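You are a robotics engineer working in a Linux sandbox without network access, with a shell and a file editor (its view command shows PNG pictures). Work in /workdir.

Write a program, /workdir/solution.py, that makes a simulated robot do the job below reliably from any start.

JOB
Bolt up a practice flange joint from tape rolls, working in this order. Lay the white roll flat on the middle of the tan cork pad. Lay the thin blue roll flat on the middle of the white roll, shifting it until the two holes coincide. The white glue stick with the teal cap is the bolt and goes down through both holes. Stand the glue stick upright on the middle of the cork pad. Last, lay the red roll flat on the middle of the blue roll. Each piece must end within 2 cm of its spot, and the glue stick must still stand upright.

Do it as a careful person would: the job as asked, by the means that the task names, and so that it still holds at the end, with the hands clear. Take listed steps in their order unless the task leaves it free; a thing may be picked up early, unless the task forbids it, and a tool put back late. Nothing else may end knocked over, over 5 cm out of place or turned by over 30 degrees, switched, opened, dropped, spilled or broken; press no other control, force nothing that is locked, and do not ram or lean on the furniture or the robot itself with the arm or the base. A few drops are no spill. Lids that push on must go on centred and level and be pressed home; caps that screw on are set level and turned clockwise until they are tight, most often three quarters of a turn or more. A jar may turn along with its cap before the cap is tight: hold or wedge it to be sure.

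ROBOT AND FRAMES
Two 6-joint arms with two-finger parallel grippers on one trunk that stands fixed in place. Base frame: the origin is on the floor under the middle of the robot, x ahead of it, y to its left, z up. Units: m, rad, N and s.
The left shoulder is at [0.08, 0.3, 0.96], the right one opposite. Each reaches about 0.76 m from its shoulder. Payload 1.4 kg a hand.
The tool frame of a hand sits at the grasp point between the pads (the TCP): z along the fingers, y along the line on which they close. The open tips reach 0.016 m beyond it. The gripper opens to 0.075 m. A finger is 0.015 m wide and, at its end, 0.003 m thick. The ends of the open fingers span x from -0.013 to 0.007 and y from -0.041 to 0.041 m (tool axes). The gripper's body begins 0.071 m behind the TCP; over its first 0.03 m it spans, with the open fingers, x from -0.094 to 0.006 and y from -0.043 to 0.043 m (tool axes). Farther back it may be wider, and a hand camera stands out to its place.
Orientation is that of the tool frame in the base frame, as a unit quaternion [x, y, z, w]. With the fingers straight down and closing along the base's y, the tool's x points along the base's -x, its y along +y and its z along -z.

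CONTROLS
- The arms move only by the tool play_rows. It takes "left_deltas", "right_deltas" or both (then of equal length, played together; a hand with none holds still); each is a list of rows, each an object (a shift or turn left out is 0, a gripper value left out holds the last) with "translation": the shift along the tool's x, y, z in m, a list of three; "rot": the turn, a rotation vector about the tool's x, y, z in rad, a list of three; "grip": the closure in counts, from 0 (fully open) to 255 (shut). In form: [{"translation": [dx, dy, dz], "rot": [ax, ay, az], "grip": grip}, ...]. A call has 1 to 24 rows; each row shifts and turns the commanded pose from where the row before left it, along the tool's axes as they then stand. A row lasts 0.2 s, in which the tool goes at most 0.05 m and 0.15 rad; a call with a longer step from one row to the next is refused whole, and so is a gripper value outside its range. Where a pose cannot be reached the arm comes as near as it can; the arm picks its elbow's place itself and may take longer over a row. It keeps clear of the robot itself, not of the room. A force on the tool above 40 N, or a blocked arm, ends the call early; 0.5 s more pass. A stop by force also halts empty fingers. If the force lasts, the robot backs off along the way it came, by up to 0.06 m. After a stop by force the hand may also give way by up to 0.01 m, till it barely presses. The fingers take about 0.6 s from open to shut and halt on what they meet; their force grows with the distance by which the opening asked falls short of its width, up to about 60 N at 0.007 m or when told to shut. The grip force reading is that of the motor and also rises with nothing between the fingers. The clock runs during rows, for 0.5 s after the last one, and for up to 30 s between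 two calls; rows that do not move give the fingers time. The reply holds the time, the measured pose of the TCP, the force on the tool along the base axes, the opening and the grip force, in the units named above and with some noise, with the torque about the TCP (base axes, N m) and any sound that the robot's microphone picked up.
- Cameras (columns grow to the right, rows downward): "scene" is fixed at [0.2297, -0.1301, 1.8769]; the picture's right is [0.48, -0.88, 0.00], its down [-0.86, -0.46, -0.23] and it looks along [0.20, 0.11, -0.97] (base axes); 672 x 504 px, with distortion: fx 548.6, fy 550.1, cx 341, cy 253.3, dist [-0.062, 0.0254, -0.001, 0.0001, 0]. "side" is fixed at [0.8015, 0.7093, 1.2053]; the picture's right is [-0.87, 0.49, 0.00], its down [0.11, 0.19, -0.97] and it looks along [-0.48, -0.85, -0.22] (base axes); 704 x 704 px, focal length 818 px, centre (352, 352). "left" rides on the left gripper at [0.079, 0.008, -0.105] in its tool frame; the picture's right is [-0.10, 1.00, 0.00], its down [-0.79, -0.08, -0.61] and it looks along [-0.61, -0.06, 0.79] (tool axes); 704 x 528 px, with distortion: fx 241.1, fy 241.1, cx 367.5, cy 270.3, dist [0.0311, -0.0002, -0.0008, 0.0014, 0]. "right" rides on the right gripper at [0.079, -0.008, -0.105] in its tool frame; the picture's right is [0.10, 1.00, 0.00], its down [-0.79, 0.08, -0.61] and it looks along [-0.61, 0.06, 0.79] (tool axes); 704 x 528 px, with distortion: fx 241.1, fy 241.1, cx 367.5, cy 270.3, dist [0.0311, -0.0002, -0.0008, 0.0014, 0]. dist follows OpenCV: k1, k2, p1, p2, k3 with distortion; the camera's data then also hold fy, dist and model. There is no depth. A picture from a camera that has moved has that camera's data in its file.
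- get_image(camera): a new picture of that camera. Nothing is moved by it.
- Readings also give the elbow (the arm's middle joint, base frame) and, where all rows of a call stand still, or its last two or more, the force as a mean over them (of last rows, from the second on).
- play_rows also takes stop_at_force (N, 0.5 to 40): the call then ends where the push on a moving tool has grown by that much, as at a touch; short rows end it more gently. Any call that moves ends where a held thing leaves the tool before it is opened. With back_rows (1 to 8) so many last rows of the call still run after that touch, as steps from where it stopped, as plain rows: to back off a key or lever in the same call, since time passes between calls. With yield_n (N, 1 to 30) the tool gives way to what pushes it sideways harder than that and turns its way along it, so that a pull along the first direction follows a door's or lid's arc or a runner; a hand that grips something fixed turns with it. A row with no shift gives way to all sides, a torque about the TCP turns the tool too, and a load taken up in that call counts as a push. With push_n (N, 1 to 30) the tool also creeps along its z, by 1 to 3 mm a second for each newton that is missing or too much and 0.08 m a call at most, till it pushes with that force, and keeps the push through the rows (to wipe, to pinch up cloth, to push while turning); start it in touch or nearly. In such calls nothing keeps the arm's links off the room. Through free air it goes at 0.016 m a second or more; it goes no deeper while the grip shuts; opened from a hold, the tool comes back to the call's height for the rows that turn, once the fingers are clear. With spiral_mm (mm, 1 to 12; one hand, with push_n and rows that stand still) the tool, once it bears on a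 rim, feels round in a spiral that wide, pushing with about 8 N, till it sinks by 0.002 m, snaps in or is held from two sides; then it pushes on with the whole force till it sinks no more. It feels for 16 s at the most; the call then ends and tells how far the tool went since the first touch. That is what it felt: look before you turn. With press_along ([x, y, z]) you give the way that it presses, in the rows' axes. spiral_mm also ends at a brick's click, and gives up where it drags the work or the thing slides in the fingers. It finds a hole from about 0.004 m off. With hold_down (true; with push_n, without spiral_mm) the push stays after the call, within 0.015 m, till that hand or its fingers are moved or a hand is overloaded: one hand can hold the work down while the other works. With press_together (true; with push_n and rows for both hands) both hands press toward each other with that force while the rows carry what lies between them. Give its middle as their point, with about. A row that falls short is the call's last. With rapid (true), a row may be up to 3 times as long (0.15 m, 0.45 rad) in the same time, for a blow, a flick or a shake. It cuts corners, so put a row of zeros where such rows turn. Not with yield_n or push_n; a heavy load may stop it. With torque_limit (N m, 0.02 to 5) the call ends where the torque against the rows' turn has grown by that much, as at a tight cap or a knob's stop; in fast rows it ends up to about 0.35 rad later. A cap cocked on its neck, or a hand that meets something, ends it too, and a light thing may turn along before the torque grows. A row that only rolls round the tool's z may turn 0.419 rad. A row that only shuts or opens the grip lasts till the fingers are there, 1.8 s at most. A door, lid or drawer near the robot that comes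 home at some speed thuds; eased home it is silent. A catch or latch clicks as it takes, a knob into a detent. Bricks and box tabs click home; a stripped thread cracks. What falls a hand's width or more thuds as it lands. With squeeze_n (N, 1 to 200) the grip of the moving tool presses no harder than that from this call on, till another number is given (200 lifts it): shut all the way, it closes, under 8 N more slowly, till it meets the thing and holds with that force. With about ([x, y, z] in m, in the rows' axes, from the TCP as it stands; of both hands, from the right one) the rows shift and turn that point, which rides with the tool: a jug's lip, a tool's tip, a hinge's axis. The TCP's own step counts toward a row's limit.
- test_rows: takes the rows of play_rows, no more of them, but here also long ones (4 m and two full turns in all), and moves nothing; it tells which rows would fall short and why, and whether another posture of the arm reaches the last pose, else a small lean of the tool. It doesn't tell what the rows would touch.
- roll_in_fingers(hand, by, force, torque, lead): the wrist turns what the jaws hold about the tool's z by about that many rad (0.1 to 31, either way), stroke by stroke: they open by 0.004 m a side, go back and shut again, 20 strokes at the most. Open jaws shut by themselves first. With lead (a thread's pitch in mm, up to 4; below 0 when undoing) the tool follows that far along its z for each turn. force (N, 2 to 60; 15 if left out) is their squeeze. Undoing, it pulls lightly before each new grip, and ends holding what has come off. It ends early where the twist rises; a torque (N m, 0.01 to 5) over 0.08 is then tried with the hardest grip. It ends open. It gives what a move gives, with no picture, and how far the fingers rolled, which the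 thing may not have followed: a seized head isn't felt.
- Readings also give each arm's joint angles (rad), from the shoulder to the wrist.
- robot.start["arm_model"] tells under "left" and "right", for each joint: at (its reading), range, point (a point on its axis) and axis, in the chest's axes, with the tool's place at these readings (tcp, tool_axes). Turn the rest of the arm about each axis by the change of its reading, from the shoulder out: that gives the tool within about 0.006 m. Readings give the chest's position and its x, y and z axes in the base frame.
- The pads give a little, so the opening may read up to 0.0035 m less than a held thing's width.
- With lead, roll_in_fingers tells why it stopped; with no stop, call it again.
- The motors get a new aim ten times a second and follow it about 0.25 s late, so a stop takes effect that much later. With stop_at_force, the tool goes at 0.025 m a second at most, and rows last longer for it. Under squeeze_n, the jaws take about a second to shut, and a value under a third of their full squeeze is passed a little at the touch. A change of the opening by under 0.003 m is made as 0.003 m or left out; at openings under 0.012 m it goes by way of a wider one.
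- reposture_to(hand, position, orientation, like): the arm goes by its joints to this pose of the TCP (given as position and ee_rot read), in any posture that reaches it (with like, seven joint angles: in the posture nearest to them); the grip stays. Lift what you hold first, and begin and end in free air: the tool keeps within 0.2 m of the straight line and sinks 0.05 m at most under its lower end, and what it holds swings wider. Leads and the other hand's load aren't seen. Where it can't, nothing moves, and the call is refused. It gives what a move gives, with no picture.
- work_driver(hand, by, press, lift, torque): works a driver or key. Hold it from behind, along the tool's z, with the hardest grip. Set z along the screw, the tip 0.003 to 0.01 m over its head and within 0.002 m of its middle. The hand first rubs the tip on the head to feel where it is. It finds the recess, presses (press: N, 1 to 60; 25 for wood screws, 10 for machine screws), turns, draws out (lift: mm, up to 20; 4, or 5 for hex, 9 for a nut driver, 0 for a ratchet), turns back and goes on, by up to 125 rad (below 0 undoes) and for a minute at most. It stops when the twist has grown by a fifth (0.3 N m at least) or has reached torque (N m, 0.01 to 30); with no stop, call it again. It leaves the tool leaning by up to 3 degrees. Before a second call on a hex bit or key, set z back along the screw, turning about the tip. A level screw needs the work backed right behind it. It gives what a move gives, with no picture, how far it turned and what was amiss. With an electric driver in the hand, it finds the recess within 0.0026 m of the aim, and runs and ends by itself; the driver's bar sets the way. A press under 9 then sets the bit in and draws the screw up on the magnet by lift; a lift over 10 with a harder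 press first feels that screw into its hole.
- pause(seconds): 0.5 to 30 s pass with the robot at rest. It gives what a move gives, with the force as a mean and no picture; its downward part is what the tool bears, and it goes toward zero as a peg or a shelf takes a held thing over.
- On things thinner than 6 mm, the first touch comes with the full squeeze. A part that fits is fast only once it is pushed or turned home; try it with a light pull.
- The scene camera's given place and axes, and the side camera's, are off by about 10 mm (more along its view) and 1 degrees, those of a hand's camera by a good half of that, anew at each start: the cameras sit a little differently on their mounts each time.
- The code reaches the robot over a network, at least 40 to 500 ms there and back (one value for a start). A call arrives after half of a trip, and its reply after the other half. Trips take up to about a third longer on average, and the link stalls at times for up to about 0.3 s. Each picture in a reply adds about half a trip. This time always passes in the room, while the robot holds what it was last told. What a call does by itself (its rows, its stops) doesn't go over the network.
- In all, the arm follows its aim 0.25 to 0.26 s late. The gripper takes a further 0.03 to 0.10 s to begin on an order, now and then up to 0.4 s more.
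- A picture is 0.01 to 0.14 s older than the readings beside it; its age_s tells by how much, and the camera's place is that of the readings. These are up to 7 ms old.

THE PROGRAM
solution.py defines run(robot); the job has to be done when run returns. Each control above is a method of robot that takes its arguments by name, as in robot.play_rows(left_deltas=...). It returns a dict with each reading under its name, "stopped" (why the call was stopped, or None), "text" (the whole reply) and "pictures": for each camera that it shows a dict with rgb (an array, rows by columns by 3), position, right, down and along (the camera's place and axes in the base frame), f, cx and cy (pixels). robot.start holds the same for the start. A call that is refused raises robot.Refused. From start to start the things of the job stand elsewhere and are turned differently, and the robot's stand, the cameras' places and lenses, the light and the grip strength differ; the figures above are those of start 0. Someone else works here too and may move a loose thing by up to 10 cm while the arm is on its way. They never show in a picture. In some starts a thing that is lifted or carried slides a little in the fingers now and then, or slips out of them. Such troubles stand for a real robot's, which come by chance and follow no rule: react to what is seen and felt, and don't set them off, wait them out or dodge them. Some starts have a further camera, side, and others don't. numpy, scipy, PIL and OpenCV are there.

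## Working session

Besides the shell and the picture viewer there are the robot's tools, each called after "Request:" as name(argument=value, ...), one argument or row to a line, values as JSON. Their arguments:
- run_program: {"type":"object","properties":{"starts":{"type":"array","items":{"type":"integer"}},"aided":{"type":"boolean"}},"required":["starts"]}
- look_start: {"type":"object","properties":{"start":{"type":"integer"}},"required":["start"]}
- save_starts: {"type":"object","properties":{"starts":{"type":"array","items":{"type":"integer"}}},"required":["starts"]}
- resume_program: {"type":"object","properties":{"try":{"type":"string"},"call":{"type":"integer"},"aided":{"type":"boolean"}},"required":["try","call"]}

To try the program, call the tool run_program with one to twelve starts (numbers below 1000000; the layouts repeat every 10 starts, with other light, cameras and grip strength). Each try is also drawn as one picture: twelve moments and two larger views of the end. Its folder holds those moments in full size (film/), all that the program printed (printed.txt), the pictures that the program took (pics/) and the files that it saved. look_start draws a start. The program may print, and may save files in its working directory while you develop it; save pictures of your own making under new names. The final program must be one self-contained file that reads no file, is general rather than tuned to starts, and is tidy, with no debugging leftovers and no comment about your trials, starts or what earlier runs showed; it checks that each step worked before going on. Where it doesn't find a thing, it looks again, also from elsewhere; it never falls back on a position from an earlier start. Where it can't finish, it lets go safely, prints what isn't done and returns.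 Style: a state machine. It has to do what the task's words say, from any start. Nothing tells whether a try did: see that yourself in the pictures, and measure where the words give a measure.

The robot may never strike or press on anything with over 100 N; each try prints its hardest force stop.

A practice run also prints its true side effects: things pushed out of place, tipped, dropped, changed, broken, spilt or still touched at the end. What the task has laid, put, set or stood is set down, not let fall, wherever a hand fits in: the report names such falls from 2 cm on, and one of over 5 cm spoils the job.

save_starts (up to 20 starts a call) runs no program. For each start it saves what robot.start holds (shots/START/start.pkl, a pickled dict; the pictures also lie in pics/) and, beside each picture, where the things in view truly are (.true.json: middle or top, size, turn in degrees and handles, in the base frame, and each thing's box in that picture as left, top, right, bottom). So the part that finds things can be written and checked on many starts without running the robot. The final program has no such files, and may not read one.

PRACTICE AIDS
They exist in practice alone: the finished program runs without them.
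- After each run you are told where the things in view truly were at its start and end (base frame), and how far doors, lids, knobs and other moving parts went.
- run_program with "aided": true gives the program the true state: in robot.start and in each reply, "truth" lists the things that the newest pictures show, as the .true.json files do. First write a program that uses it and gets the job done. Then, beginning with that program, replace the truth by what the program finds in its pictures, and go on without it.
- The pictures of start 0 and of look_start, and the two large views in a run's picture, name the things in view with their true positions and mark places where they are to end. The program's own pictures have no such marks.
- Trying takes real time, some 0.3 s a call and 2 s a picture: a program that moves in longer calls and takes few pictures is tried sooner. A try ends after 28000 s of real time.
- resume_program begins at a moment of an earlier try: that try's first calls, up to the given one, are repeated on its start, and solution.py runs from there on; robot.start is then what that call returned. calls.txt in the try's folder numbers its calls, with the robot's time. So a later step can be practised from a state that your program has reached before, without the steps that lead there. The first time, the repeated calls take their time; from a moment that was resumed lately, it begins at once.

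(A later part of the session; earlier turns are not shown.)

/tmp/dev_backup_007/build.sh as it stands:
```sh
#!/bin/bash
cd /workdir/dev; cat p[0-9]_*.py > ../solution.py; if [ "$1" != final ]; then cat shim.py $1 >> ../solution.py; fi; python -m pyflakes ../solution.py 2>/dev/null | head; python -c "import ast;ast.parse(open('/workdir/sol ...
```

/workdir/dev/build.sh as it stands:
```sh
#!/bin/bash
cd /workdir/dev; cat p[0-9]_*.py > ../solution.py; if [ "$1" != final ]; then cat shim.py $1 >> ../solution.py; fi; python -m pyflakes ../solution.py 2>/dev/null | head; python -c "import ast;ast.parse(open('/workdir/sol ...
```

```bash
cd /workdir/dev && cat p4_plan.py
```

```text
# ------------------------------------------------------------------------------------- planning

OPENING = {"white": 0.044, "blue": 0.044, "red": 0.044, "stick": 0.046}
BITE = {"white": 0.021, "blue": 0.015, "red": 0.021, "stick": 0.022}  # fingertips below the top
WALL = 0.045  # from a roll's axis to the middle of its pinched wall
LIFT = 0.022
EXTRA_MOVE = 3.5  # the cost of handling a part once more
SPINS = Pose(np.zeros((72, 3)), about(2, np.arange(72) * np.pi / 36))


@dataclass
class Plan:
    """A hand's way of taking a part, or of setting it down at a goal."""
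    hand: Hand
    name: str
    tool: Pose
    goal: Pose
    cost: float
    dragged: bool = False


def hover(tool):
    """The pose from which the open fingers slide on to a grasp, and to which they return."""
    return tool.shifted(0.05 * unit(UP - tool.axis))


def rise(bench, name, pose):
    """How far a part at this pose has to go straight up to be free."""
    return max(ENTRY[name], LIFT) if bench.in_joint(pose) else LIFT


def grasps(name):
    """Tool poses in the part's frame: rolls are pinched by their wall, the stick by its cap."""
    tilts, sides = (range(20, 64, 3), (-WALL, WALL)) if name in ROLLS else (range(25, 86, 5), (0.0,))
    tilt, side = (grid.ravel() for grid in np.meshgrid(np.radians(tilts), sides))
    height = HEIGHT[name] / 2 - BITE[name] + 0.016 * np.cos(tilt) + 0.0065 * np.sin(tilt)
    return Pose(np.column_stack([0 * tilt, side, height]), pointing(0.0, tilt)), tilt


def strain(bench, hand, tools, balls, skip):
    """Zero for poses well within reach and clear of everything, infinite for impossible ones."""
    slack = hand.slack(tools)
    gaps = bench.clearance(tools.apply(balls[:, :3]), skip) - balls[:, 3]
    cost = 2 * ramp(slack, 0.04, 0.0) ** 2 + np.sum(ramp(gaps, 0.028, 0.0) ** 2, axis=-1)
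    return np.where((slack > 0.002) & (gaps.min(axis=-1) > 0.003), cost, np.inf)


def rate(bench, hand, name, pose, grips):
    """For each grip, the best tool pose round a part at this pose, and its cost."""
    tools = (pose @ SPINS)[None] @ grips[:, None]
    balls = hand_balls(OPENING[name])
    stages = (tools, hover(tools), tools.shifted(rise(bench, name, pose) * UP))
    cost = sum(strain(bench, hand, stage, balls, (name,)) for stage in stages)
    cost += 0.3 * (1 - np.sum(unit(tools.axis * [1, 1, 0]) * unit((tools.p - hand.shoulder) * [1, 1, 0]), axis=-1))
    best = np.arange(len(cost)), cost.argmin(axis=1)
    return tools[best], cost[best]


def hooks(name):
    """Poses of the shut fingertips in a roll's hole, in its frame, and how deep each one hooks."""
    tilt, roll, overlap = (grid.ravel() for grid in np.meshgrid(
        np.radians(np.arange(38, 72, 2)), np.radians([-90, -60, -30, 0, 30, 60, 90]),
        [-0.004, 0.006, 0.013, 0.018, 0.024, 0.030]))
    depth = overlap * np.tan(np.pi / 2 - tilt - 0.17 * np.abs(np.sin(roll)))
    depth = depth.clip(0, HEIGHT[name] - 0.012)
    R = pointing(0.0, tilt) @ about(2, roll)
    corner = rotate(R, np.array([0.0062, 0.0, 0.016]))
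    tip = np.column_stack([overlap - BORE, 0 * depth, HEIGHT[name] / 2 - depth])
    return Pose(tip - corner, R), depth


def cheapest(plans):
    best = min(filter(None, plans), key=lambda plan: plan.cost, default=None)
    return best if best is not None and np.isfinite(best.cost) else None


class Mover:
    """Plans how one part gets to its seat: at once, by way of a free spot, or dragged first."""

    def __init__(self, bench, hands, name):
        self.bench, self.hands, self.name = bench, hands, name
        self.grips, tilt = grasps(name)
        self.tilt_cost = 2 * (tilt - 0.6) ** 2
        self.seat = bench.seat(name) if "pad" in bench.parts else None
        self.seat_cost = {hand: self.rate(hand, self.seat)[1] for hand in hands if self.seat}
        self.picks = {hand: self.rate(hand, bench.parts[name]) for hand in hands if name in bench.parts}

    def rate(self, hand, pose, grips=None):
        return rate(self.bench, hand, self.name, pose, self.grips if grips is None else grips)

    def carry(self, goal):
        """The next move that brings the part to a goal: setting it down if held, else taking it."""
        plans = []
        for hand in self.hands:
            if hand.held == self.name:
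                tools, cost = self.rate(hand, goal, hand.hold.inverse()[None])
            elif hand in self.picks and np.isfinite(self.picks[hand][1]).any():
                tools, cost = self.picks[hand]
                cost = cost + self.rate(hand, goal)[1] + self.tilt_cost
            else:
                continue
            plans.append(Plan(hand, self.name, tools[cost.argmin()], goal, cost.min()))
        return cheapest(plans)

    def onward(self, spot):
        """The cost of taking the part from a spot to its seat."""
        return min((np.min(self.rate(hand, spot)[1] + cost + self.tilt_cost)
                    for hand, cost in self.seat_cost.items() if np.isfinite(cost).any()), default=np.inf)

    def spots(self):
        places = np.column_stack([GRID_X[::16, ::16].ravel(), GRID_Y[::16, ::16].ravel()])
        reach = np.min([apart(places, hand.shoulder) for hand in self.hands], axis=0)
        free = (self.bench.room_for(self.name, places) > 0.02) & (reach < 0.64)
        return [resting(self.name, xy, BENCH_Z) for xy in places[free]]

    def aside(self, near, avoid=np.zeros((0, 3))):
        """A move that leaves the part on the bare bench, near a point and clear of some others."""
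        spots = [spot for spot in self.spots() if np.all(apart(avoid, spot.p) > RADIUS[self.name] + 0.06)]
        plans = [self.carry(spot) for spot in sorted(spots, key=lambda spot: apart(spot.p, near))[:30]]
        for plan in filter(None, plans):
            plan.cost += 5 * apart(plan.goal.p, near) + min(self.onward(plan.goal), 2 * EXTRA_MOVE)
        return cheapest(plans)

    def relay(self):
        plans = [self.carry(spot) for spot in self.spots()]
        for plan in filter(None, plans):
            plan.cost += EXTRA_MOVE + self.onward(plan.goal)
        return cheapest(plans)

    def drag(self, hand):
        """Draws a roll that lies too far off toward the hand's shoulder."""
        bench, name, source = self.bench, self.name, self.bench.parts[self.name]
        away = source.p - hand.shoulder
        shapes, depth = hooks(name)
        balls, plans = hand_balls(0.0), []
        least_room = min(0.012, bench.room_for(name, source.p) - 0.003)
        for way in np.arctan2(away[1], away[0]) + np.radians([0, -12, 12, -24, 24, -36, 36]):
            tools = Pose(source.p, about(2, way)) @ shapes
            cost = sum(strain(bench, hand, stage, balls, (name,)) for stage in (tools, hover(tools)))
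            cost += 2 * EXTRA_MOVE + 12 * ramp(depth, 0.014, 0.0) ** 2
            for length in np.arange(0.02, 0.21, 0.02):
                shift = -length * heading(way)
                cost[np.isinf(strain(bench, hand, tools.shifted(shift), balls, (name,)))] = np.inf
                if np.isinf(cost.min()) or bench.room_for(name, source.p + shift) < least_room:
                    break
                goal = source.shifted(shift)
                total = cost.min() + self.onward(goal) + 4 * length
                plans.append(Plan(hand, name, tools[cost.argmin()], goal, total, dragged=True))
        return cheapest(plans)

    def best(self):
        plan = self.carry(self.seat)
        if plan and plan.cost < EXTRA_MOVE + 1.5:
            return plan
        plans = [plan, self.relay()]
        if self.name in ROLLS and self.picks and self.bench.parts[self.name].p[2] < BENCH_Z + HEIGHT[self.name]:
            plans += [self.drag(hand) for hand in self.hands]
        return cheapest(plans)


def next_move(bench, hands, name):
    """The best move toward seating a part; it may be to take a later part out of the hand's way."""
    plan = Mover(bench, hands, name).best()
    if name not in bench.parts or plan and plan.cost < 3.5:
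        return plan
    for other in STEPS[STEPS.index(name) + 1:]:
        if other in bench.parts and apart(bench.parts[other].p, bench.parts[name].p) < 0.25:
            free = Mover(bench.without(other), hands, name).best()
            if free and (plan is None or free.cost + 2 < plan.cost):
                balls = hand_balls(OPENING[name])[:, :3]
                needed = np.vstack([free.tool.apply(balls), hover(free.tool).apply(balls), outline(name, free.goal)])
                plan = Mover(bench, hands, other).aside(bench.parts[other].p, needed) or plan
                break
    return plan


def route(bench, hand, goal):
    """A path to a pose that stays within reach and keeps the hand and its load clear."""
    knots = np.linspace(0, 4, 45)
    line = hand.pose.toward(goal, ramp(knots, 1, 3))
    bends = np.maximum(0, 1 - np.abs(knots[:, None] - [1, 2, 3]))
    balls, skip = hand.balls(), (hand.held,)
    ends = line[[0, -1]].apply(balls[:, :3])
    end_gaps = bench.clearance(ends, skip) - balls[:, 3]
    end_slack = hand.slack(line[[0, -1]])

    def exposure(path):
        """How high the load travels, and how near to the bench's edge."""
        if not hand.held:
            return 0.0
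        load = (path @ hand.hold).p
        return np.mean(3 * load[..., 2] + 0.6 * ramp(bench.edge_gap[cells(load)], 0.12, 0.0) ** 2, axis=-1)

    def paths(vias):
        change = bends @ vias
        return Pose(line.p + change[..., :3], turn(change[..., 3:]) @ line.R)

    def judge(path):
        points = path.apply(balls[:, :3]).astype(np.float32)
        gaps = bench.clearance(points, skip) - balls[:, 3]
        wanted, reserve = 0.028, 0.015
        for k, end in enumerate((line[0], line[-1])):
            gone = np.linalg.norm(path.p - end.p, axis=-1)
            wanted = np.minimum(wanted, end_gaps[k] + 0.4 * gone[..., None])
            reserve = np.minimum(reserve, end_slack[k] + 0.1 * gone)
        lack = np.maximum((wanted - gaps).max(axis=-1), 2 * (reserve - hand.slack(path))).clip(0)
        length = np.linalg.norm(np.diff(points[..., [0, -1], :], axis=-3), axis=-1).mean(axis=-1).sum(axis=-1)
        return length + exposure(path) + 40 * lack.max(axis=-1) + 60 * lack.mean(axis=-1), lack.max(axis=-1)

    random = np.random.default_rng(1)
    spread = np.array([0.035, 0.035, 0.035, 0.1, 0.12, 0.12])
    vias = (random.normal(size=(150, 1, 6)) + 0.6 * random.normal(size=(150, 3, 6)) + [0, 0, 1, 0, 0, 0]) * spread
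    vias[0] = 0
    for stage in range(14):
        cost, lack = judge(paths(vias))
        best = vias[np.argsort(cost)[:10]]
        if stage >= (8 if hand.held else 3) and lack[cost.argmin()] < 0.003:
            break
        vias = np.vstack([best, np.repeat(best, 12, axis=0)
                          + random.normal(size=(120, 3, 6)) * spread * 0.5 * 0.87 ** stage])
    if lack[cost.argmin()] > 0.017:
        raise Trouble(f"no clear way for the {hand.side} hand")
    return list(paths(best[0])[1:])
```

```bash
cd /workdir/dev && cat p5_job.py; cat shim.py
```

```text
# ---------------------------------------------------------------------------- the state machine

PARK = (35, 0.25, 1.00, 12)  # degrees outward, reach, height and degrees of tilt
LOOKOUTS = ((-15, 0.32, 1.07, 38), (-35, 0.36, 1.09, 48), (5, 0.36, 1.09, 48))
GRIPPED = {"white": (0.010, 0.028), "blue": (0.010, 0.028), "red": (0.010, 0.028), "stick": (0.017, 0.029)}
SQUEEZE = {"white": 200, "blue": 200, "red": 200, "stick": 35}
WELL_SET, SET = 0.010, 0.016  # a part farther from its spot is set again: at first, and at the most
MOST_TROUBLES, MOST_MOVES = 16, 45


class Job:
    """Each state is a method that does its work and returns the next state."""

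    def __init__(self, robot):
        self.robot = robot
        self.hands = [Hand(robot, side) for side in ("left", "right")]
        self.unaligned = list(self.hands)
        self.bench = Bench()
        self.overhead = None
        self.plan = None
        self.taken_from = None
        self.laid = set()
        self.doubted = {}
        self.settings = Counter()
        self.searches = self.moves = self.troubles = 0

    def run(self):
        state = self.get_ready
        while state:
            try:
                state = state()
            except (Trouble, self.robot.Refused) as trouble:
                print(f"Trouble: {trouble}.")
                self.troubles += 1
                state = self.recover if self.troubles < MOST_TROUBLES + 4 else self.report

    # States

    def get_ready(self):
        for hand in self.hands:
            hand.move(hand.pose.shifted([-0.03, 0.0, 0.115]), within=0.02, step=0.03)
            hand.move(hand.station(*PARK), within=0.02, step=0.03)
        return self.survey

    def survey(self):
        """Brings the map up to date from the overhead camera."""
        for hand in self.hands:
            if not hand.held:
                self.park(hand)
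        picture = self.robot.get_image(camera="scene")["pictures"]["scene"]
        self.overhead = self.overhead or overhead_pose(picture)
        view, parts = View(picture, self.overhead), self.bench.parts
        for hand in self.hands:
            hand.hide_in(view)
        for name in self.not_held():
            if name in parts and self.bench.cover(name):
                continue
            pose = self.bench.find(view, name)
            if pose:
                parts[name] = pose
            elif name in parts and view.shows(view.project(outline(name, parts[name]))).mean() > 0.75:
                del parts[name]
        if parts:
            self.bench.map_things(view)
        if self.unaligned:
            return self.align
        return self.search if self.missing() else self.choose

    def align(self):
        """Ties each hand's camera to its fingers, and its readings to the map."""
        hand = self.unaligned[0]
        for lookout in LOOKOUTS:
            self.travel(hand, hand.station(*lookout))
            if hand.calibrate():
                break
        hand.look(hand.view(), self.bench)
        self.park(self.unaligned.pop(0))
        return self.align if self.unaligned else self.survey

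    def search(self):
        """Looks from elsewhere for what the overhead picture did not show."""
        print("Looking again for the " + ", ".join(LABEL[name] for name in self.missing()) + ".")
        self.searches += 1
        if self.searches > 2 + len(LOOKOUTS):
            return self.give_up
        loaded = self.loaded()
        if loaded and self.searches == 1:
            self.travel(loaded, self.taken_from)
        elif self.searches > 1:
            for hand in self.hands:
                if not hand.held:
                    self.travel(hand, hand.station(*LOOKOUTS[self.searches % len(LOOKOUTS)]))
                view = hand.view()
                for name in self.missing():
                    pose = self.bench.find(view, name, doubt=0.01)
                    if pose:
                        self.bench.parts[name] = pose
                if not hand.held:
                    self.park(hand)
        return self.survey if self.missing() else self.choose

    def choose(self):
        """Plans the next move of the first step that is not done."""
        self.searches = 0
        self.moves += 1
        name, loaded = next(iter(self.undone()), None), self.loaded()
        if name is None:
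            return self.report
        in_the_way = self.in_the_way(name)
        if loaded and (loaded.held != name or in_the_way):
            self.plan = Mover(self.bench, self.hands, loaded.held).aside(loaded.pose.p)
        elif in_the_way:
            self.plan = Mover(self.bench, self.hands, in_the_way).aside(self.bench.parts[in_the_way].p)
        else:
            self.plan = next_move(self.bench, self.hands, name)
        if self.moves > MOST_MOVES:
            return self.give_up
        if self.plan is None:
            raise Trouble(f"no way to bring the {LABEL[name]} to its place")
        for hand in self.hands:
            if hand is not self.plan.hand:
                self.park(hand)
        return self.place if loaded else self.drag if self.plan.dragged else self.pick

    def pick(self):
        hand, name = self.plan.hand, self.plan.name
        hand.set_width(OPENING[name])
        if not self.home_in():
            return self.choose
        hand.move(self.aim()[0], step=0.012)
        tool, pose = self.aim(insist=False)
        if hand.pose.distance(tool)[0] > 0.003:
            hand.move(tool, step=0.012)
        hand.set_width(0.0, squeeze_n=SQUEEZE[name])
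        if not GRIPPED[name][0] < hand.width < GRIPPED[name][1]:
            raise Trouble(f"the fingers missed the {LABEL[name]}")
        hand.held, hand.hold = name, hand.pose.inverse() @ pose
        del self.bench.parts[name]
        self.laid.discard(name)
        self.taken_from = tool.shifted(rise(self.bench, name, pose) * UP)
        hand.move(self.taken_from, within=0.006, step=0.012)
        self.check_hold(hand, hand.view())
        print(f"Took the {LABEL[name]} with the {hand.side} hand.")
        return self.survey

    def place(self):
        hand, name, goal = self.plan.hand, self.plan.name, self.plan.goal
        above = rise(self.bench, name, goal) * UP
        self.travel(hand, self.plan.tool.shifted(above))
        for _ in range(3):
            tool = self.line_up()
            if apart(hand.pose.p, tool.p) < 0.003 and hand.pose.distance(tool)[1] < 0.03:
                break
            hand.move(tool.shifted(above), step=0.012)
        hand.move(tool.shifted(0.007 * UP), step=0.012)
        tool = self.line_up(insist=False)
        hand.move(tool.shifted(0.004 * UP), within=0.0015, step=0.008)
        self.touch_down(hand, tool)
        self.bench.parts[name] = resting(name, (hand.pose @ hand.hold).p, goal.p[2] - HEIGHT[name] / 2)
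        hand.held = None
        hand.set_width(hand.width + 0.02)
        if self.bench.in_joint(goal):
            self.laid.add(name)
            self.settings[name] += 1
        hand.move(hover(hand.pose), within=0.02, step=0.012)
        print(f"Set the {LABEL[name]} down.")
        return self.survey

    def drag(self):
        hand, name = self.plan.hand, self.plan.name
        hand.set_width(0.0, squeeze_n=SQUEEZE[name])
        if not self.home_in():
            return self.choose
        hand.move(self.aim()[0].shifted(0.012 * UP), within=0.003, step=0.012)
        tool = self.aim(insist=False)[0].shifted(-0.008 * UP)
        end = tool.shifted((self.plan.goal.p - self.bench.parts[name].p) * 1.05)
        hand.follow([tool], step=0.008, free=False)
        hand.follow(list(tool.toward(end, np.linspace(0, 1, 16)[1:])), step=0.008, free=False)
        self.bench.parts[name] = self.plan.goal
        hand.move(hand.pose.shifted(0.035 * UP), within=0.02, step=0.012)
        print(f"Drew the {LABEL[name]} nearer.")
        return self.survey

    def recover(self):
        """Frees the hand that was at work, and looks anew."""
        if self.plan:
            hand, self.plan = self.plan.hand, None
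            hand.read(self.robot.pause(seconds=1.0))
            if hand.held and not GRIPPED[hand.held][0] < hand.width < GRIPPED[hand.held][1]:
                print(f"The {LABEL[hand.held]} has slipped out of the fingers.")
                hand.held = None
            if hand.held:
                part = hand.pose @ hand.hold
                floor = seat_height(hand.held) if rise(self.bench, hand.held, part) > LIFT else BENCH_Z
                lack = floor + HEIGHT[hand.held] / 2 + rise(self.bench, hand.held, part) - part.p[2]
                hand.move(hand.pose.shifted(max(lack, 0.0) * UP), within=0.02, step=0.012)
            else:
                if hand.grip == 255 and hand.width > 0.005:
                    hand.set_width(hand.width + 0.02)
                hand.move(hover(hand.pose), within=0.02, step=0.012)
        return self.survey if self.troubles < MOST_TROUBLES else self.give_up

    def give_up(self):
        """Sets down what is held and clears the hands."""
        loaded = self.loaded()
        if loaded:
            self.plan = Mover(self.bench, self.hands, loaded.held).aside(loaded.pose.p)
            if self.plan:
                self.place()
        for hand in self.hands:
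            if not hand.held:
                self.park(hand)
        return self.report

    def report(self):
        undone = self.undone()
        print("Not in place: " + ", ".join(LABEL[name] for name in undone) + "." if undone else "The joint is done.")

    # What is known

    def loaded(self):
        return next((hand for hand in self.hands if hand.held), None)

    def not_held(self):
        return [name for name in (*reversed(STEPS), "pad") if all(hand.held != name for hand in self.hands)]

    def missing(self):
        """What the next step needs and the map lacks."""
        step = next(iter(self.undone()), None)
        return [name for name in self.not_held()
                if name not in self.bench.parts and step and name in (step, "pad", *STEPS[:STEPS.index(step)])]

    def undone(self):
        def done(name):
            final = self.settings[name] >= 3 or any(later in self.laid for later in STEPS[STEPS.index(name) + 1:])
            return name in self.laid and self.bench.miss(name) < (SET if final else WELL_SET)
        return [name for name in STEPS if not done(name)]

    def in_the_way(self, name):
        """A later part that lies on this one or on its seat, and has to be taken off first."""
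        parts, seat = self.bench.parts, self.bench.seat(name)
        for later in reversed(STEPS[STEPS.index(name) + 1:]):
            if later in parts and (apart(parts[later].p, seat.p) < 0.05
                                   or name in parts and self.bench.cover(name) == later):
                return later
        return None

    # Skills

    def travel(self, hand, goal):
        hand.follow(route(self.bench, hand, goal), step=0.022 if hand.held else 0.035)
        hand.forget_some()

    def park(self, hand):
        if hand.pose.distance(hand.station(*PARK))[0] > 0.06:
            self.travel(hand, hand.station(*PARK))

    def measure(self, hand, view, name, insist):
        """A mapped part's pose as the hand's camera sees it.

        If it is not seen, the map counts; with insist, only once the overhead camera has confirmed it.
        """
        known, fit = self.bench.parts[name], hand.look(view, self.bench, name)
        if fit.clear:
            return fit.pose
        confirmed = name in self.doubted and apart(self.doubted[name].p, known.p) < 0.005
        if insist and fit.shown >= FEWEST_EDGES and not confirmed:
            self.doubted[name] = self.bench.parts.pop(name)
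            hand.forget_some()
            raise Trouble(f"the {LABEL[name]} is not where it was")
        return known

    def aim(self, insist=True):
        """The planned tool pose, carried along with the part as it is seen, and the part's pose."""
        hand, name = self.plan.hand, self.plan.name
        known, pose = self.bench.parts[name], self.measure(hand, hand.view(), name, insist)
        tilted = swing(known.axis, pose.axis) if known.axis @ pose.axis < np.cos(0.07) else np.eye(3)
        pose = Pose(pose.p, tilted @ known.R)
        return pose @ known.inverse() @ self.plan.tool, pose

    def home_in(self):
        """Goes to hover over the part. False if, seen from there, the plan is out of reach."""
        hand = self.plan.hand
        self.travel(hand, hover(self.plan.tool))
        tool, pose = self.aim()
        if hand.slack(tool) < -0.002:
            self.bench.parts[self.plan.name] = pose
            return False
        hand.move(hover(tool), within=0.004)
        return True

    def check_hold(self, hand, view):
        if not GRIPPED[hand.held][0] < hand.width < GRIPPED[hand.held][1]:
            raise Trouble(f"the {LABEL[hand.held]} is no longer held")
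        hand.check_hold(view, self.bench)

    def line_up(self, insist=True):
        """The tool pose that stands the held part upright on its goal, as both are seen now."""
        hand, name, goal = self.plan.hand, self.plan.name, self.plan.goal
        view = hand.view()
        self.check_hold(hand, view)
        if self.bench.in_joint(goal):
            known = self.bench.parts[LANDMARK[name]]
            goal = goal.shifted(self.measure(hand, view, LANDMARK[name], insist).p - known.p)
        else:
            hand.look(view, self.bench)
        R = swing(self.plan.tool.R @ hand.hold.axis, UP) @ self.plan.tool.R
        return Pose(goal.p - R @ hand.hold.p, R)

    @staticmethod
    def touch_down(hand, tool):
        """Lowers the aim until the hand no longer follows it."""
        for depth in np.arange(0.004, 0.032, 0.004):
            hand.follow([tool.shifted(-depth * UP)], step=0.006, free=False)
            if hand.pose.p[2] > tool.p[2] - depth + 0.004:
                return
        raise Trouble("nothing bears the part")


def run(robot):
    Job(robot).run()


# ---- dev shim
import time as _t, pickle as _pk
np.set_printoptions(precision=4,suppress=True,linewidth=170)
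_N=[0]; _P=[]
import builtins as _b
def print(*a):
    t=' '.join(map(str,a)); open('dbg.txt','a').write(t+'\n')
    if t[:1] not in ' [' and not t.startswith(('Took','Set the')) and _P.count(t)<2: _b.print(t[:110])
    _P.append(t)
def _ov(view,items,tag):
    im=np.ascontiguousarray(view.rgb[...,::-1]).clip(0,255).astype(np.uint8)
    im[view.hidden>0]=im[view.hidden>0]*0.75
    for name,pose in items:
        pts,px,n,c,cr=laid_out(view,part_model(name),pose); off,w=find_edges(view,px,n,c,cr,2.5)
        for p,o,ww,s in zip(px,off,w,view.shows(px)):
            if s: cv2.circle(im,tuple(np.rint(p*16).astype(int).tolist()),18,(0,255,0) if (ww>.5 and abs(o)<1.5) else (255,0,255),-1,cv2.LINE_AA,4)
    _N[0]+=1; cv2.imwrite(f'ov{_N[0]:03d}_{tag}.jpg',im,[1,85]); return _N[0]
def _mm(v): return np.rint(np.asarray(v)*1e3).astype(int)
def _dg(v): return np.degrees(v).round(1)
_look=Hand.look; _hs=Hand.sight; _ch=Hand.check_hold; _SEEN=[]; _DATA=[]
_fs=lambda f:f'{f.share:.2f}/{f.shown} s{f.surprise:.0f}'+('' if f.clear else ' **')
def hs(h,view,model,known):
    f=_hs(h,view,model,known); _SEEN.append((known,f)); return f
def look(h,view,bench,target=None):
    _SEEN.clear(); o=h.offset.copy(); f=_look(h,view,bench,target); view.camera=h.pose@h.mount
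    S={[k for k,p in bench.parts.items() if p is kn][0]:ff for kn,ff in _SEEN}
    n=_ov(view,[(k,ff.pose) for k,ff in S.items()],target or 'look')
    print(f'    ov{n}',' | '.join(('T ' if k==target else '')+k+' '+_fs(ff)+(f' {_mm(ff.pose.p-bench.parts[k].p)}' if k==target else '') for k,ff in S.items()),'do',_mm((h.offset-o)[:3]),_dg((h.offset-o)[3:]))
    return f
def ch(h,view,bench):
    e=h.pose@h.hold; f=_ch(h,view,bench); n=_ov(view,[(h.held,f.pose)],'held') if not f.clear or f.surprise>3 else ''
    print(f'    ov{n} held {h.held}',_fs(f),_mm(f.pose.p-e.p),_dg(rotvec(swing(e.axis,f.pose.axis))),'w',h.width); return f
Hand.sight=hs; Hand.look=look; Hand.check_hold=ch
_mt=Bench.map_things
def mt(self,view):
    n=_ov(view,list(self.parts.items()),'scene'); _mt(self,view)
    print(f'    ov{n} map',{k:_mm(p.p).tolist()+([round(float(np.degrees(p.lean)))] if p.lean>.03 else []) for k,p in self.parts.items()},'miss',{k:round(float(self.miss(k))*1e3,1) for k in STEPS if self.miss(k)<.05})
Bench.map_things=mt
_play=Hand.play; _CALLS=[0]
def _wrap(name):
    f=getattr(Job,name)
    def g(self):
        t=_t.process_time(); p=self.plan
        if name in('pick','place','drag'):
            z=p.tool.axis; rad=p.tool.p-p.hand.shoulder
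            print(f"[{_CALLS[0]}] {name} {p.name} {p.hand.side} cost {p.cost:.2f} tilt {np.degrees(np.arccos(-z[2])):.0f} off {np.degrees(np.arctan2(z[1],z[0])-np.arctan2(rad[1],rad[0])):.0f} roll {np.degrees(np.arcsin(p.tool.R[2,1])):.0f} slack {p.hand.slack(p.tool)*1e3:.0f} goal {_mm(p.goal.p)}")
        elif name!='choose': print(f'[{_CALLS[0]}] {name}')
        r=f(self)
        if name in('pick','place','drag','align'): print('    offsets',[(_mm(h.offset[:3]).tolist(),_dg(h.offset[3:]).tolist()) for h in self.hands if name=='align' or h is p.hand],f'cpu {_t.process_time()-t:.0f}')
        return r
    setattr(Job,name,g)
for _n in('get_ready','survey','align','search','choose','pick','place','drag','recover','give_up'): _wrap(_n)
_move=Hand.move
def move(self,goal,*a,**k):
    c=_CALLS[0]; _move(self,goal,*a,**k)
    if VERBOSE: print(f'      move {_CALLS[0]-c} calls err {_mm(self.pose.p-goal.p)} {_dg(rotvec(self.pose.R@goal.R.T))} w {self.width} droop {_mm(self.droop)}')
Hand.move=move
_td=Job.touch_down
def td(hand,tool):
    c=_CALLS[0]; _td(hand,tool); print(f'      touch {_CALLS[0]-c} calls at {_mm(hand.pose.p-tool.p)} hold {_mm(hand.hold.p)} lean {_dg((hand.pose@hand.hold).lean)}')
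Job.touch_down=staticmethod(td)
class _Rob:
    def __init__(s,r): s._r=r; s.start=r.start; s.Refused=r.Refused; s.log=[]
    def __getattr__(s,n):
        def f(**k):
            _CALLS[0]+=1; r=getattr(s._r,n)(**k)
            s.log.append((n,k,{a:({c:{x:y for x,y in p.items() if x!='rgb'} for c,p in b.items()} if a=='pictures' else b) for a,b in r.items()}))
            if r.get('stopped') or 'heard' in r.get('text',''): print(f'    !! call {_CALLS[0]}',r.get('stopped'),[l for l in r['text'].split('\n') if 'heard' in l])
            return r
        return f
VERBOSE=True
_run=run
def run(robot):
    r=_Rob(robot)
    try: _run(r)
    finally:
        _pk.dump(dict(start={a:({c:{x:y for x,y in p.items() if x!='rgb'} for c,p in b.items()} if a=='pictures' else b) for a,b in robot.start.items()},log=r.log),open('log.pkl','wb'))
        print(' cpu',round(_t.process_time()),'calls',_CALLS[0])
```

```bash
cd /workdir/dev && sed -i 's/free.cost + 2 < plan.cost/free.cost + EXTRA_MOVE < plan.cost/' p4_plan.py && ./build.sh && ls /workdir /workdir/runs | head -50
```

```text
/workdir:
data
dev
m.png
m2.png
m_0_0.png
m_0_1.png
m_1_0.png
m_1_1.png
m_side.png
pics
runs
shots
solution.py
start0

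/workdir/runs:
002_start1
003_start3
003_start7
004_start10
004_start12
004_start14
004_start15
004_start16
004_start18
004_start19
004_start21
005_start9
006_start0
007_start1
007_start2
007_start3
007_start4
007_start5
007_start6
007_start7
007_start8
007_start9
```

Request:
run_program(
  starts=[1,2,3,4,5],
)

```text
start 1: the program ran to its end; ended at 229 s after 149 calls; force stops 0; side effects: none; picture: runs/009_start1/film.png
truly, at the start (base frame, m): parcel tape roll middle [0.551, -0.145, 0.924], turned 171.0 degrees; cork pad middle [0.59, 0.01, 0.904], turned -165.0 degrees; masking tape middle [0.639, 0.17, 0.912], turned -163.0 degrees; glue stick middle [0.52, 0.155, 0.948], turned 139.0 degrees; parcel tape roll middle [0.754, -0.226, 0.924], turned 150.0 degrees; wax sponge middle [0.599, 0.3, 0.916]; care cards drawer middle [0.642, -0.46, 0.755], slid to 0.0 (shut 0.0, open 0.32); swing tags drawer middle [0.642, 0.08, 0.755], slid to 0.0 (shut 0.0, open 0.32); open wax tin middle [0.8, 0.31, 0.908], turned -180.0 degrees
truly, at the end (base frame, m): parcel tape roll middle [0.592, 0.009, 0.932], turned -168.0 degrees; cork pad middle [0.59, 0.01, 0.904], turned -165.0 degrees; masking tape middle [0.596, 0.009, 0.968], turned 148.0 degrees; glue stick middle [0.595, 0.01, 0.956], turned 129.0 degrees; parcel tape roll middle [0.599, 0.011, 1.005], turned 176.0 degrees; wax sponge middle [0.599, 0.3, 0.916]
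truly, parts that move: care cards drawer slides from 0 (shut) to 320 (open) mm: 0 at the start, 0 to 0 on the way, 0 at the end; swing tags drawer slides from 0 (shut) to 320 (open) mm: 0 at the start, 0 to 0 on the way, 0 at the end; sensitivity dial turns from 0 (shut) to 70 (open) degrees: -0 at the start, -0 to -0 on the way, -0 at the end
Drew the red roll nearer.
The joint is done.

start 2: the program ran to its end; ended at 392 s after 198 calls; force stops 0; side effects: none; picture: runs/009_start2/film.png
truly, at the start (base frame, m): parcel tape roll middle [0.548, -0.228, 0.924], turned -84.0 degrees; cork pad middle [0.57, -0.055, 0.904], turned 21.0 degrees; masking tape middle [0.546, 0.103, 0.912], turned -25.0 degrees; glue stick middle [0.515, 0.234, 0.948], turned 90.0 degrees; parcel tape roll middle [0.779, -0.178, 0.924], turned 170.0 degrees; wax sponge middle [0.63, 0.246, 0.916]; care cards drawer middle [0.642, -0.56, 0.755], slid to 0.0 (shut 0.0, open 0.32); swing tags drawer middle [0.642, -0.02, 0.755], slid to 0.0 (shut 0.0, open 0.32); open wax tin middle [0.8, 0.21, 0.908], turned -180.0 degrees
truly, at the end (base frame, m): parcel tape roll middle [0.574, -0.054, 0.932], turned -56.0 degrees; cork pad middle [0.57, -0.055, 0.904], turned 21.0 degrees; masking tape middle [0.577, -0.057, 0.968], turned -59.0 degrees; glue stick middle [0.515, 0.234, 0.948], turned 90.0 degrees; parcel tape roll middle [0.779, -0.178, 0.924], turned 170.0 degrees; wax sponge middle [0.63, 0.246, 0.916]
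truly, parts that move: care cards drawer slides from 0 (shut) to 320 (open) mm: 0 at the start, 0 to 0 on the way, 0 at the end; swing tags drawer slides from 0 (shut) to 320 (open) mm: 0 at the start, 0 to 0 on the way, 0 at the end
Looking again for the white roll, cork pad.
Looking again for the white roll, cork pad.
Trouble: no way to bring the white roll to its place.
Trouble: no way to bring the white roll to its place.
Looking again for the white roll.
Looking again for the white roll.
Not in place: white roll, blue roll, glue stick, red roll.

start 3: the program ran to its end; ended at 306 s after 168 calls; force stops 0; side effects: masking tape is still touched; picture: runs/009_start3/film.png
truly, at the start (base frame, m): parcel tape roll middle [0.547, -0.286, 0.924], turned -84.0 degrees; cork pad middle [0.644, -0.109, 0.904], turned -84.0 degrees; masking tape middle [0.653, 0.066, 0.912], turned 155.0 degrees; glue stick middle [0.54, 0.02, 0.948], turned 16.0 degrees; parcel tape roll middle [0.815, -0.302, 0.924], turned -142.0 degrees; wax sponge middle [0.63, 0.211, 0.916]; swing tags drawer middle [0.642, 0.03, 0.755], slid to 0.0 (shut 0.0, open 0.32); open wax tin middle [0.8, 0.26, 0.908], turned -180.0 degrees; care cards drawer middle [0.642, -0.51, 0.755], slid to 0.0 (shut 0.0, open 0.32)
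truly, at the end (base frame, m): parcel tape roll middle [0.697, -0.043, 0.929], turned -43.0 degrees; cork pad middle [0.647, -0.107, 0.904], turned -84.0 degrees; masking tape middle [0.571, -0.281, 0.919], turned 114.0 degrees; glue stick middle [0.54, 0.02, 0.948], turned 16.0 degrees; parcel tape roll middle [0.815, -0.302, 0.924], turned -142.0 degrees; swing tags drawer middle [0.642, 0.03, 0.755], slid to 0.0 (shut 0.0, open 0.32); care cards drawer middle [0.642, -0.51, 0.755], slid to 0.0 (shut 0.0, open 0.32); wax sponge middle [0.63, 0.211, 0.916]
truly, parts that move: swing tags drawer slides from 0 (shut) to 320 (open) mm: 0 at the start, 0 to 0 on the way, 0 at the end; care cards drawer slides from 0 (shut) to 320 (open) mm: 0 at the start, 0 to 0 on the way, 0 at the end
Drew the blue roll nearer.
Trouble: the white roll is not where it was.
Trouble: the blue roll is not where it was.
Trouble: the right hand is held up.
Trouble: no way to bring the white roll to its place.
Trouble: no way to bring the white roll to its place.
Not in place: white roll, blue roll, glue stick, red roll.

start 4: the program ran to its end; ended at 233 s after 148 calls; force stops 0; side effects: none; picture: runs/009_start4/film.png
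truly, at the start (base frame, m): parcel tape roll middle [0.586, -0.178, 0.924], turned 121.0 degrees; cork pad middle [0.601, 0.007, 0.904], turned 89.0 degrees; masking tape middle [0.663, 0.162, 0.912], turned -108.0 degrees; glue stick middle [0.561, 0.235, 0.948], turned -24.0 degrees; parcel tape roll middle [0.756, -0.242, 0.924], turned -137.0 degrees; wax sponge middle [0.68, 0.296, 0.916]; care cards drawer middle [0.692, -0.51, 0.755], slid to 0.0 (shut 0.0, open 0.32); swing tags drawer middle [0.692, 0.03, 0.755], slid to 0.0 (shut 0.0, open 0.32)
truly, at the end (base frame, m): parcel tape roll middle [0.605, 0.008, 0.932], turned 150.0 degrees; cork pad middle [0.601, 0.007, 0.904], turned 89.0 degrees; masking tape middle [0.609, 0.005, 0.968], turned -136.0 degrees; glue stick middle [0.605, 0.005, 0.956], turned -49.0 degrees; parcel tape roll middle [0.61, 0.004, 1.005], turned -114.0 degrees
truly, parts that move: care cards drawer slides from 0 (shut) to 320 (open) mm: 0 at the start, 0 to 0 on the way, 0 at the end; swing tags drawer slides from 0 (shut) to 320 (open) mm: 0 at the start, 0 to 0 on the way, 0 at the end; sensitivity dial turns from 0 (shut) to 70 (open) degrees: -0 at the start, -0 to -0 on the way, -0 at the end
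Drew the red roll nearer.
The joint is done.

start 5: the program ran to its end; ended at 251 s after 160 calls; force stops 0; side effects: none; picture: runs/009_start5/film.png
truly, at the start (base frame, m): parcel tape roll middle [0.55, -0.145, 0.924], turned -58.0 degrees; cork pad middle [0.527, 0.033, 0.904], turned 80.0 degrees; masking tape middle [0.592, 0.209, 0.912], turned 39.0 degrees; glue stick middle [0.557, 0.323, 0.948], turned 50.0 degrees; parcel tape roll middle [0.766, -0.136, 0.924], turned 151.0 degrees; wax sponge middle [0.661, 0.35, 0.916]; care cards drawer middle [0.642, -0.41, 0.755], slid to 0.0 (shut 0.0, open 0.32); swing tags drawer middle [0.642, 0.13, 0.755], slid to 0.0 (shut 0.0, open 0.32); open wax tin middle [0.8, 0.36, 0.908], turned -180.0 degrees
truly, at the end (base frame, m): parcel tape roll middle [0.53, 0.035, 0.932], turned -57.0 degrees; cork pad middle [0.527, 0.033, 0.904], turned 80.0 degrees; masking tape middle [0.531, 0.032, 0.968], turned 4.0 degrees; glue stick middle [0.534, 0.029, 0.956], turned 10.0 degrees; parcel tape roll middle [0.534, 0.033, 1.005], turned 166.0 degrees; wax sponge middle [0.661, 0.35, 0.916]
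truly, parts that move: care cards drawer slides from 0 (shut) to 320 (open) mm: 0 at the start, 0 to 0 on the way, 0 at the end; swing tags drawer slides from 0 (shut) to 320 (open) mm: 0 at the start, 0 to 0 on the way, 0 at the end; sensitivity dial turns from 0 (shut) to 70 (open) degrees: -0 at the start, -0 to -0 on the way, -0 at the end
Drew the red roll nearer.
The joint is done.
```

```bash
cd /workdir/runs && grep -v '^      move' 009_start2/dbg.txt | cut -c1-260 | head -120
```

```text
[0] get_ready
[4] survey
    ov1 map {'red': [757, -157, 924], 'stick': [500, 256, 948], 'blue': [529, 125, 912], 'white': [528, -206, 924], 'pad': [551, -33, 904]} miss {}
[5] align
    ov2 blue 0.63/118 s2 | stick 0.90/73 s1 | pad 0.96/96 s1 do [-20  21   0] [ 0.4 -0.2 -2.2]
    offsets [([-20, 21, 0], [0.4, -0.2, -2.2]), ([0, 0, 0], [0.0, 0.0, 0.0])] cpu 1
[12] align
    ov3 white 0.93/154 s7 | pad 0.97/96 s0 | blue 0.90/107 s1 do [-21  26  16] [ 0.3 -4.8  0.5]
    offsets [([-20, 21, 0], [0.4, -0.2, -2.2]), ([-21, 26, 16], [0.3, -4.8, 0.5])] cpu 1
[19] survey
    ov4 map {'red': [757, -157, 924], 'stick': [500, 256, 948], 'blue': [529, 125, 912], 'white': [528, -206, 924], 'pad': [551, -33, 904]} miss {}
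[20] pick white right cost 0.10 tilt 47 off 2 roll 0 slack 130 goal [551 -33 932]
    ov5 T white 0.86/135 s0 [1 0 0] | pad 0.98/96 s0 | blue 0.93/83 s0 do [-5 -1 -1] [-0.3 -0.4 -0.7]
    ov6 T white 0.90/139 s0 [0 0 0] | pad 0.98/96 s0 | blue 0.94/88 s0 do [0 0 0] [-0.  -0.1  0. ]
    ov7 T white 0.85/73 s0 [1 0 0] | pad 0.95/96 s0 | blue 0.88/52 s0 do [0 0 0] [-0.  -0.1  0. ]
    ov held white 0.70/63 s0 [1 4 1] [-0.1  0.1 -0. ] w 0.0217
Took the white roll with the right hand.
    offsets [([-27, 25, 15], [-0.0, -5.3, -0.2])] cpu 2
[31] survey
    ov8 map {'red': [757, -157, 924], 'stick': [500, 256, 948], 'blue': [528, 125, 912], 'pad': [551, -33, 904]} miss {}
[32] place white right cost 0.01 tilt 47 off 11 roll -0 slack 64 goal [551 -33 932]
    ov held white 0.79/63 s0 [0 0 0] [ 0.3 -0.2 -0. ] w 0.0217
    ov9 blue 0.92/134 s1 | T pad 0.98/47 s0 [0 0 0] | stick 0.91/76 s0 do [ 1  3 -2] [ 0.8  0.4 -0.1]
    ov held white 0.89/62 s0 [0 0 0] [ 0.  -0.2 -0. ] w 0.0217
    ov10 blue 0.85/98 s0 | T pad 0.96/38 s0 [0 0 0] | stick 0.88/70 s0 do [0 0 0] [ 0.   0.  -0.1]
      touch 1 calls at [2 1 1] hold [ 11 -43  13] lean 0.8
Set the white roll down.
    offsets [([-26, 27, 13], [0.8, -4.9, -0.4])] cpu 2
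[41] survey
    ov11 map {'red': [757, -157, 924], 'stick': [500, 256, 948], 'blue': [529, 125, 912], 'pad': [551, -33, 904], 'white': [555, -32, 932]} miss {'white': 4.1}
[43] pick blue left cost 1.85 tilt 53 off 2 roll 0 slack 143 goal [555 -32 968]
    ov12 T blue 0.65/123 s0 [ 0 -1  0] | white 0.77/71 s0 | pad 0.89/48 s0 do [ 0  4 -1] [ 0.9 -0.4 -0.1]
    ov13 T blue 0.65/123 s0 [0 0 0] | white 0.75/73 s0 | pad 0.87/48 s0 do [0 0 0] [ 0.  -0.  -0.1]
    ov14 T blue 0.83/69 s0 [0 1 0] | white 0.75/61 s1 | pad 0.67/44 s0 do [ 0 -1  0] [-0.1  0.  -0.1]
    ov held blue 0.95/58 s0 [4 0 1] [ 0.3 -0.5  0. ] w 0.0186
Took the blue roll with the left hand.
    offsets [([-21, 24, -1], [1.3, -0.6, -2.5])] cpu 2
[59] survey
    ov15 map {'red': [757, -157, 924], 'stick': [499, 256, 948], 'pad': [551, -33, 904], 'white': [555, -32, 932]} miss {'white': 4.3}
[60] place blue left cost 0.40 tilt 52 off -17 roll -1 slack 39 goal [555 -32 968]
    ov held blue 0.89/58 s0 [-1  0  0] [-0.2 -0.2  0. ] w 0.0186
    ov16 T white 0.81/81 s0 [0 0 0] | pad 0.96/26 s0 | red 0.00/0 s0 ** do [ 1  1 -1] [-0.2 -0.3  0. ]
    ov held blue 0.91/57 s0 [0 0 0] [-0.1  0.1 -0. ] w 0.0186
    ov17 T white 0.80/64 s0 [0 0 0] | pad 0.96/36 s0 | red 0.00/0 s0 ** do [0 1 0] [-0.  0.  0.]
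      touch 2 calls at [ 4 -3  1] hold [ 8 47 11] lean 1.6
Set the blue roll down.
    offsets [([-19, 26, -3], [1.0, -0.8, -2.5])] cpu 2
[69] survey
    ov18 map {'red': [757, -157, 924], 'stick': [500, 256, 948], 'blue': [580, -42, 912]} miss {}
[71] search
Looking again for the white roll, cork pad.
[71] survey
    ov19 map {'red': [757, -157, 924], 'stick': [500, 256, 948], 'blue': [577, -38, 912]} miss {}
[72] search
Looking again for the white roll, cork pad.
Trouble: no way to bring the white roll to its place.
[78] recover
[78] survey
    ov20 map {'red': [757, -157, 924], 'stick': [500, 256, 948], 'blue': [577, -38, 912]} miss {}
[79] search
Looking again for the white roll, cork pad.
[79] survey
    ov21 map {'red': [757, -157, 924], 'stick': [500, 256, 948], 'blue': [577, -38, 912]} miss {}
[80] search
Looking again for the white roll, cork pad.
Trouble: no way to bring the white roll to its place.
[86] recover
[86] survey
    ov22 map {'red': [757, -157, 924], 'stick': [500, 256, 948], 'blue': [578, -38, 912]} miss {}
[87] search
Looking again for the white roll, cork pad.
[87] survey
    ov23 map {'red': [757, -157, 924], 'stick': [500, 256, 948], 'blue': [578, -38, 912]} miss {}
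[88] search
Looking again for the white roll, cork pad.
Trouble: no way to bring the white roll to its place.
[94] recover
[94] survey
    ov24 map {'red': [757, -157, 924], 'stick': [500, 256, 948], 'blue': [577, -38, 912], 'pad': [755, -213, 904]} miss {}
[95] search
Looking again for the white roll.
[95] survey
    ov25 map {'red': [757, -157, 924], 'stick': [500, 256, 948], 'blue': [577, -38, 912], 'pad': [755, -213, 904]} miss {}
[96] search
Looking again for the white roll.
Trouble: no way to bring the white roll to its place.
[102] recover
[102] survey
    ov26 map {'red': [757, -157, 924], 'stick': [500, 256, 948], 'blue': [577, -38, 912], 'pad': [755, -213, 904]} miss {}
[103] search
Looking again for the white roll.
[103] survey
    ov27 map {'red': [757, -157, 924], 'stick': [500, 256, 948], 'blue': [578, -38, 912], 'pad': [755, -213, 904]} miss {}
[104] search
Looking again for the white roll.
Trouble: no way to bring the white roll to its place.
[110] recover
[110] survey
    ov28 map {'red': [757, -156, 924], 'stick': [500, 256, 948], 'blue': [577, -38, 912], 'pad': [755, -213, 904]} miss {}
[111] search
Looking again for the white roll.
[111] survey
    ov29 map {'red': [757, -157, 924], 'stick': [500, 256, 948], 'blue': [577, -38, 912], 'pad': [755, -213, 904]} miss {}
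[112] search
Looking again for the white roll.
Trouble: no way to bring the white roll to its place.
[118] recover
[118] survey
    ov30 map {'red': [757, -157, 924], 'stick': [500, 256, 948], 'blue': [577, -38, 912], 'pad': [755, -213, 904]} miss {}
[119] search
Looking again for the white roll.
[119] survey
    ov31 map {'red': [757, -157, 924], 'stick': [500, 256, 948], 'blue': [578, -38, 912], 'pad': [755, -213, 904]} miss {}
[120] search
Looking again for the white roll.
Trouble: no way to bring the white roll to its place.
[126] recover
[126] survey
    ov32 map {'red': [757, -157, 924], 'stick': [500, 256, 948], 'blue': [577, -38, 912], 'pad': [755, -213, 904]} miss {}
[127] search
```

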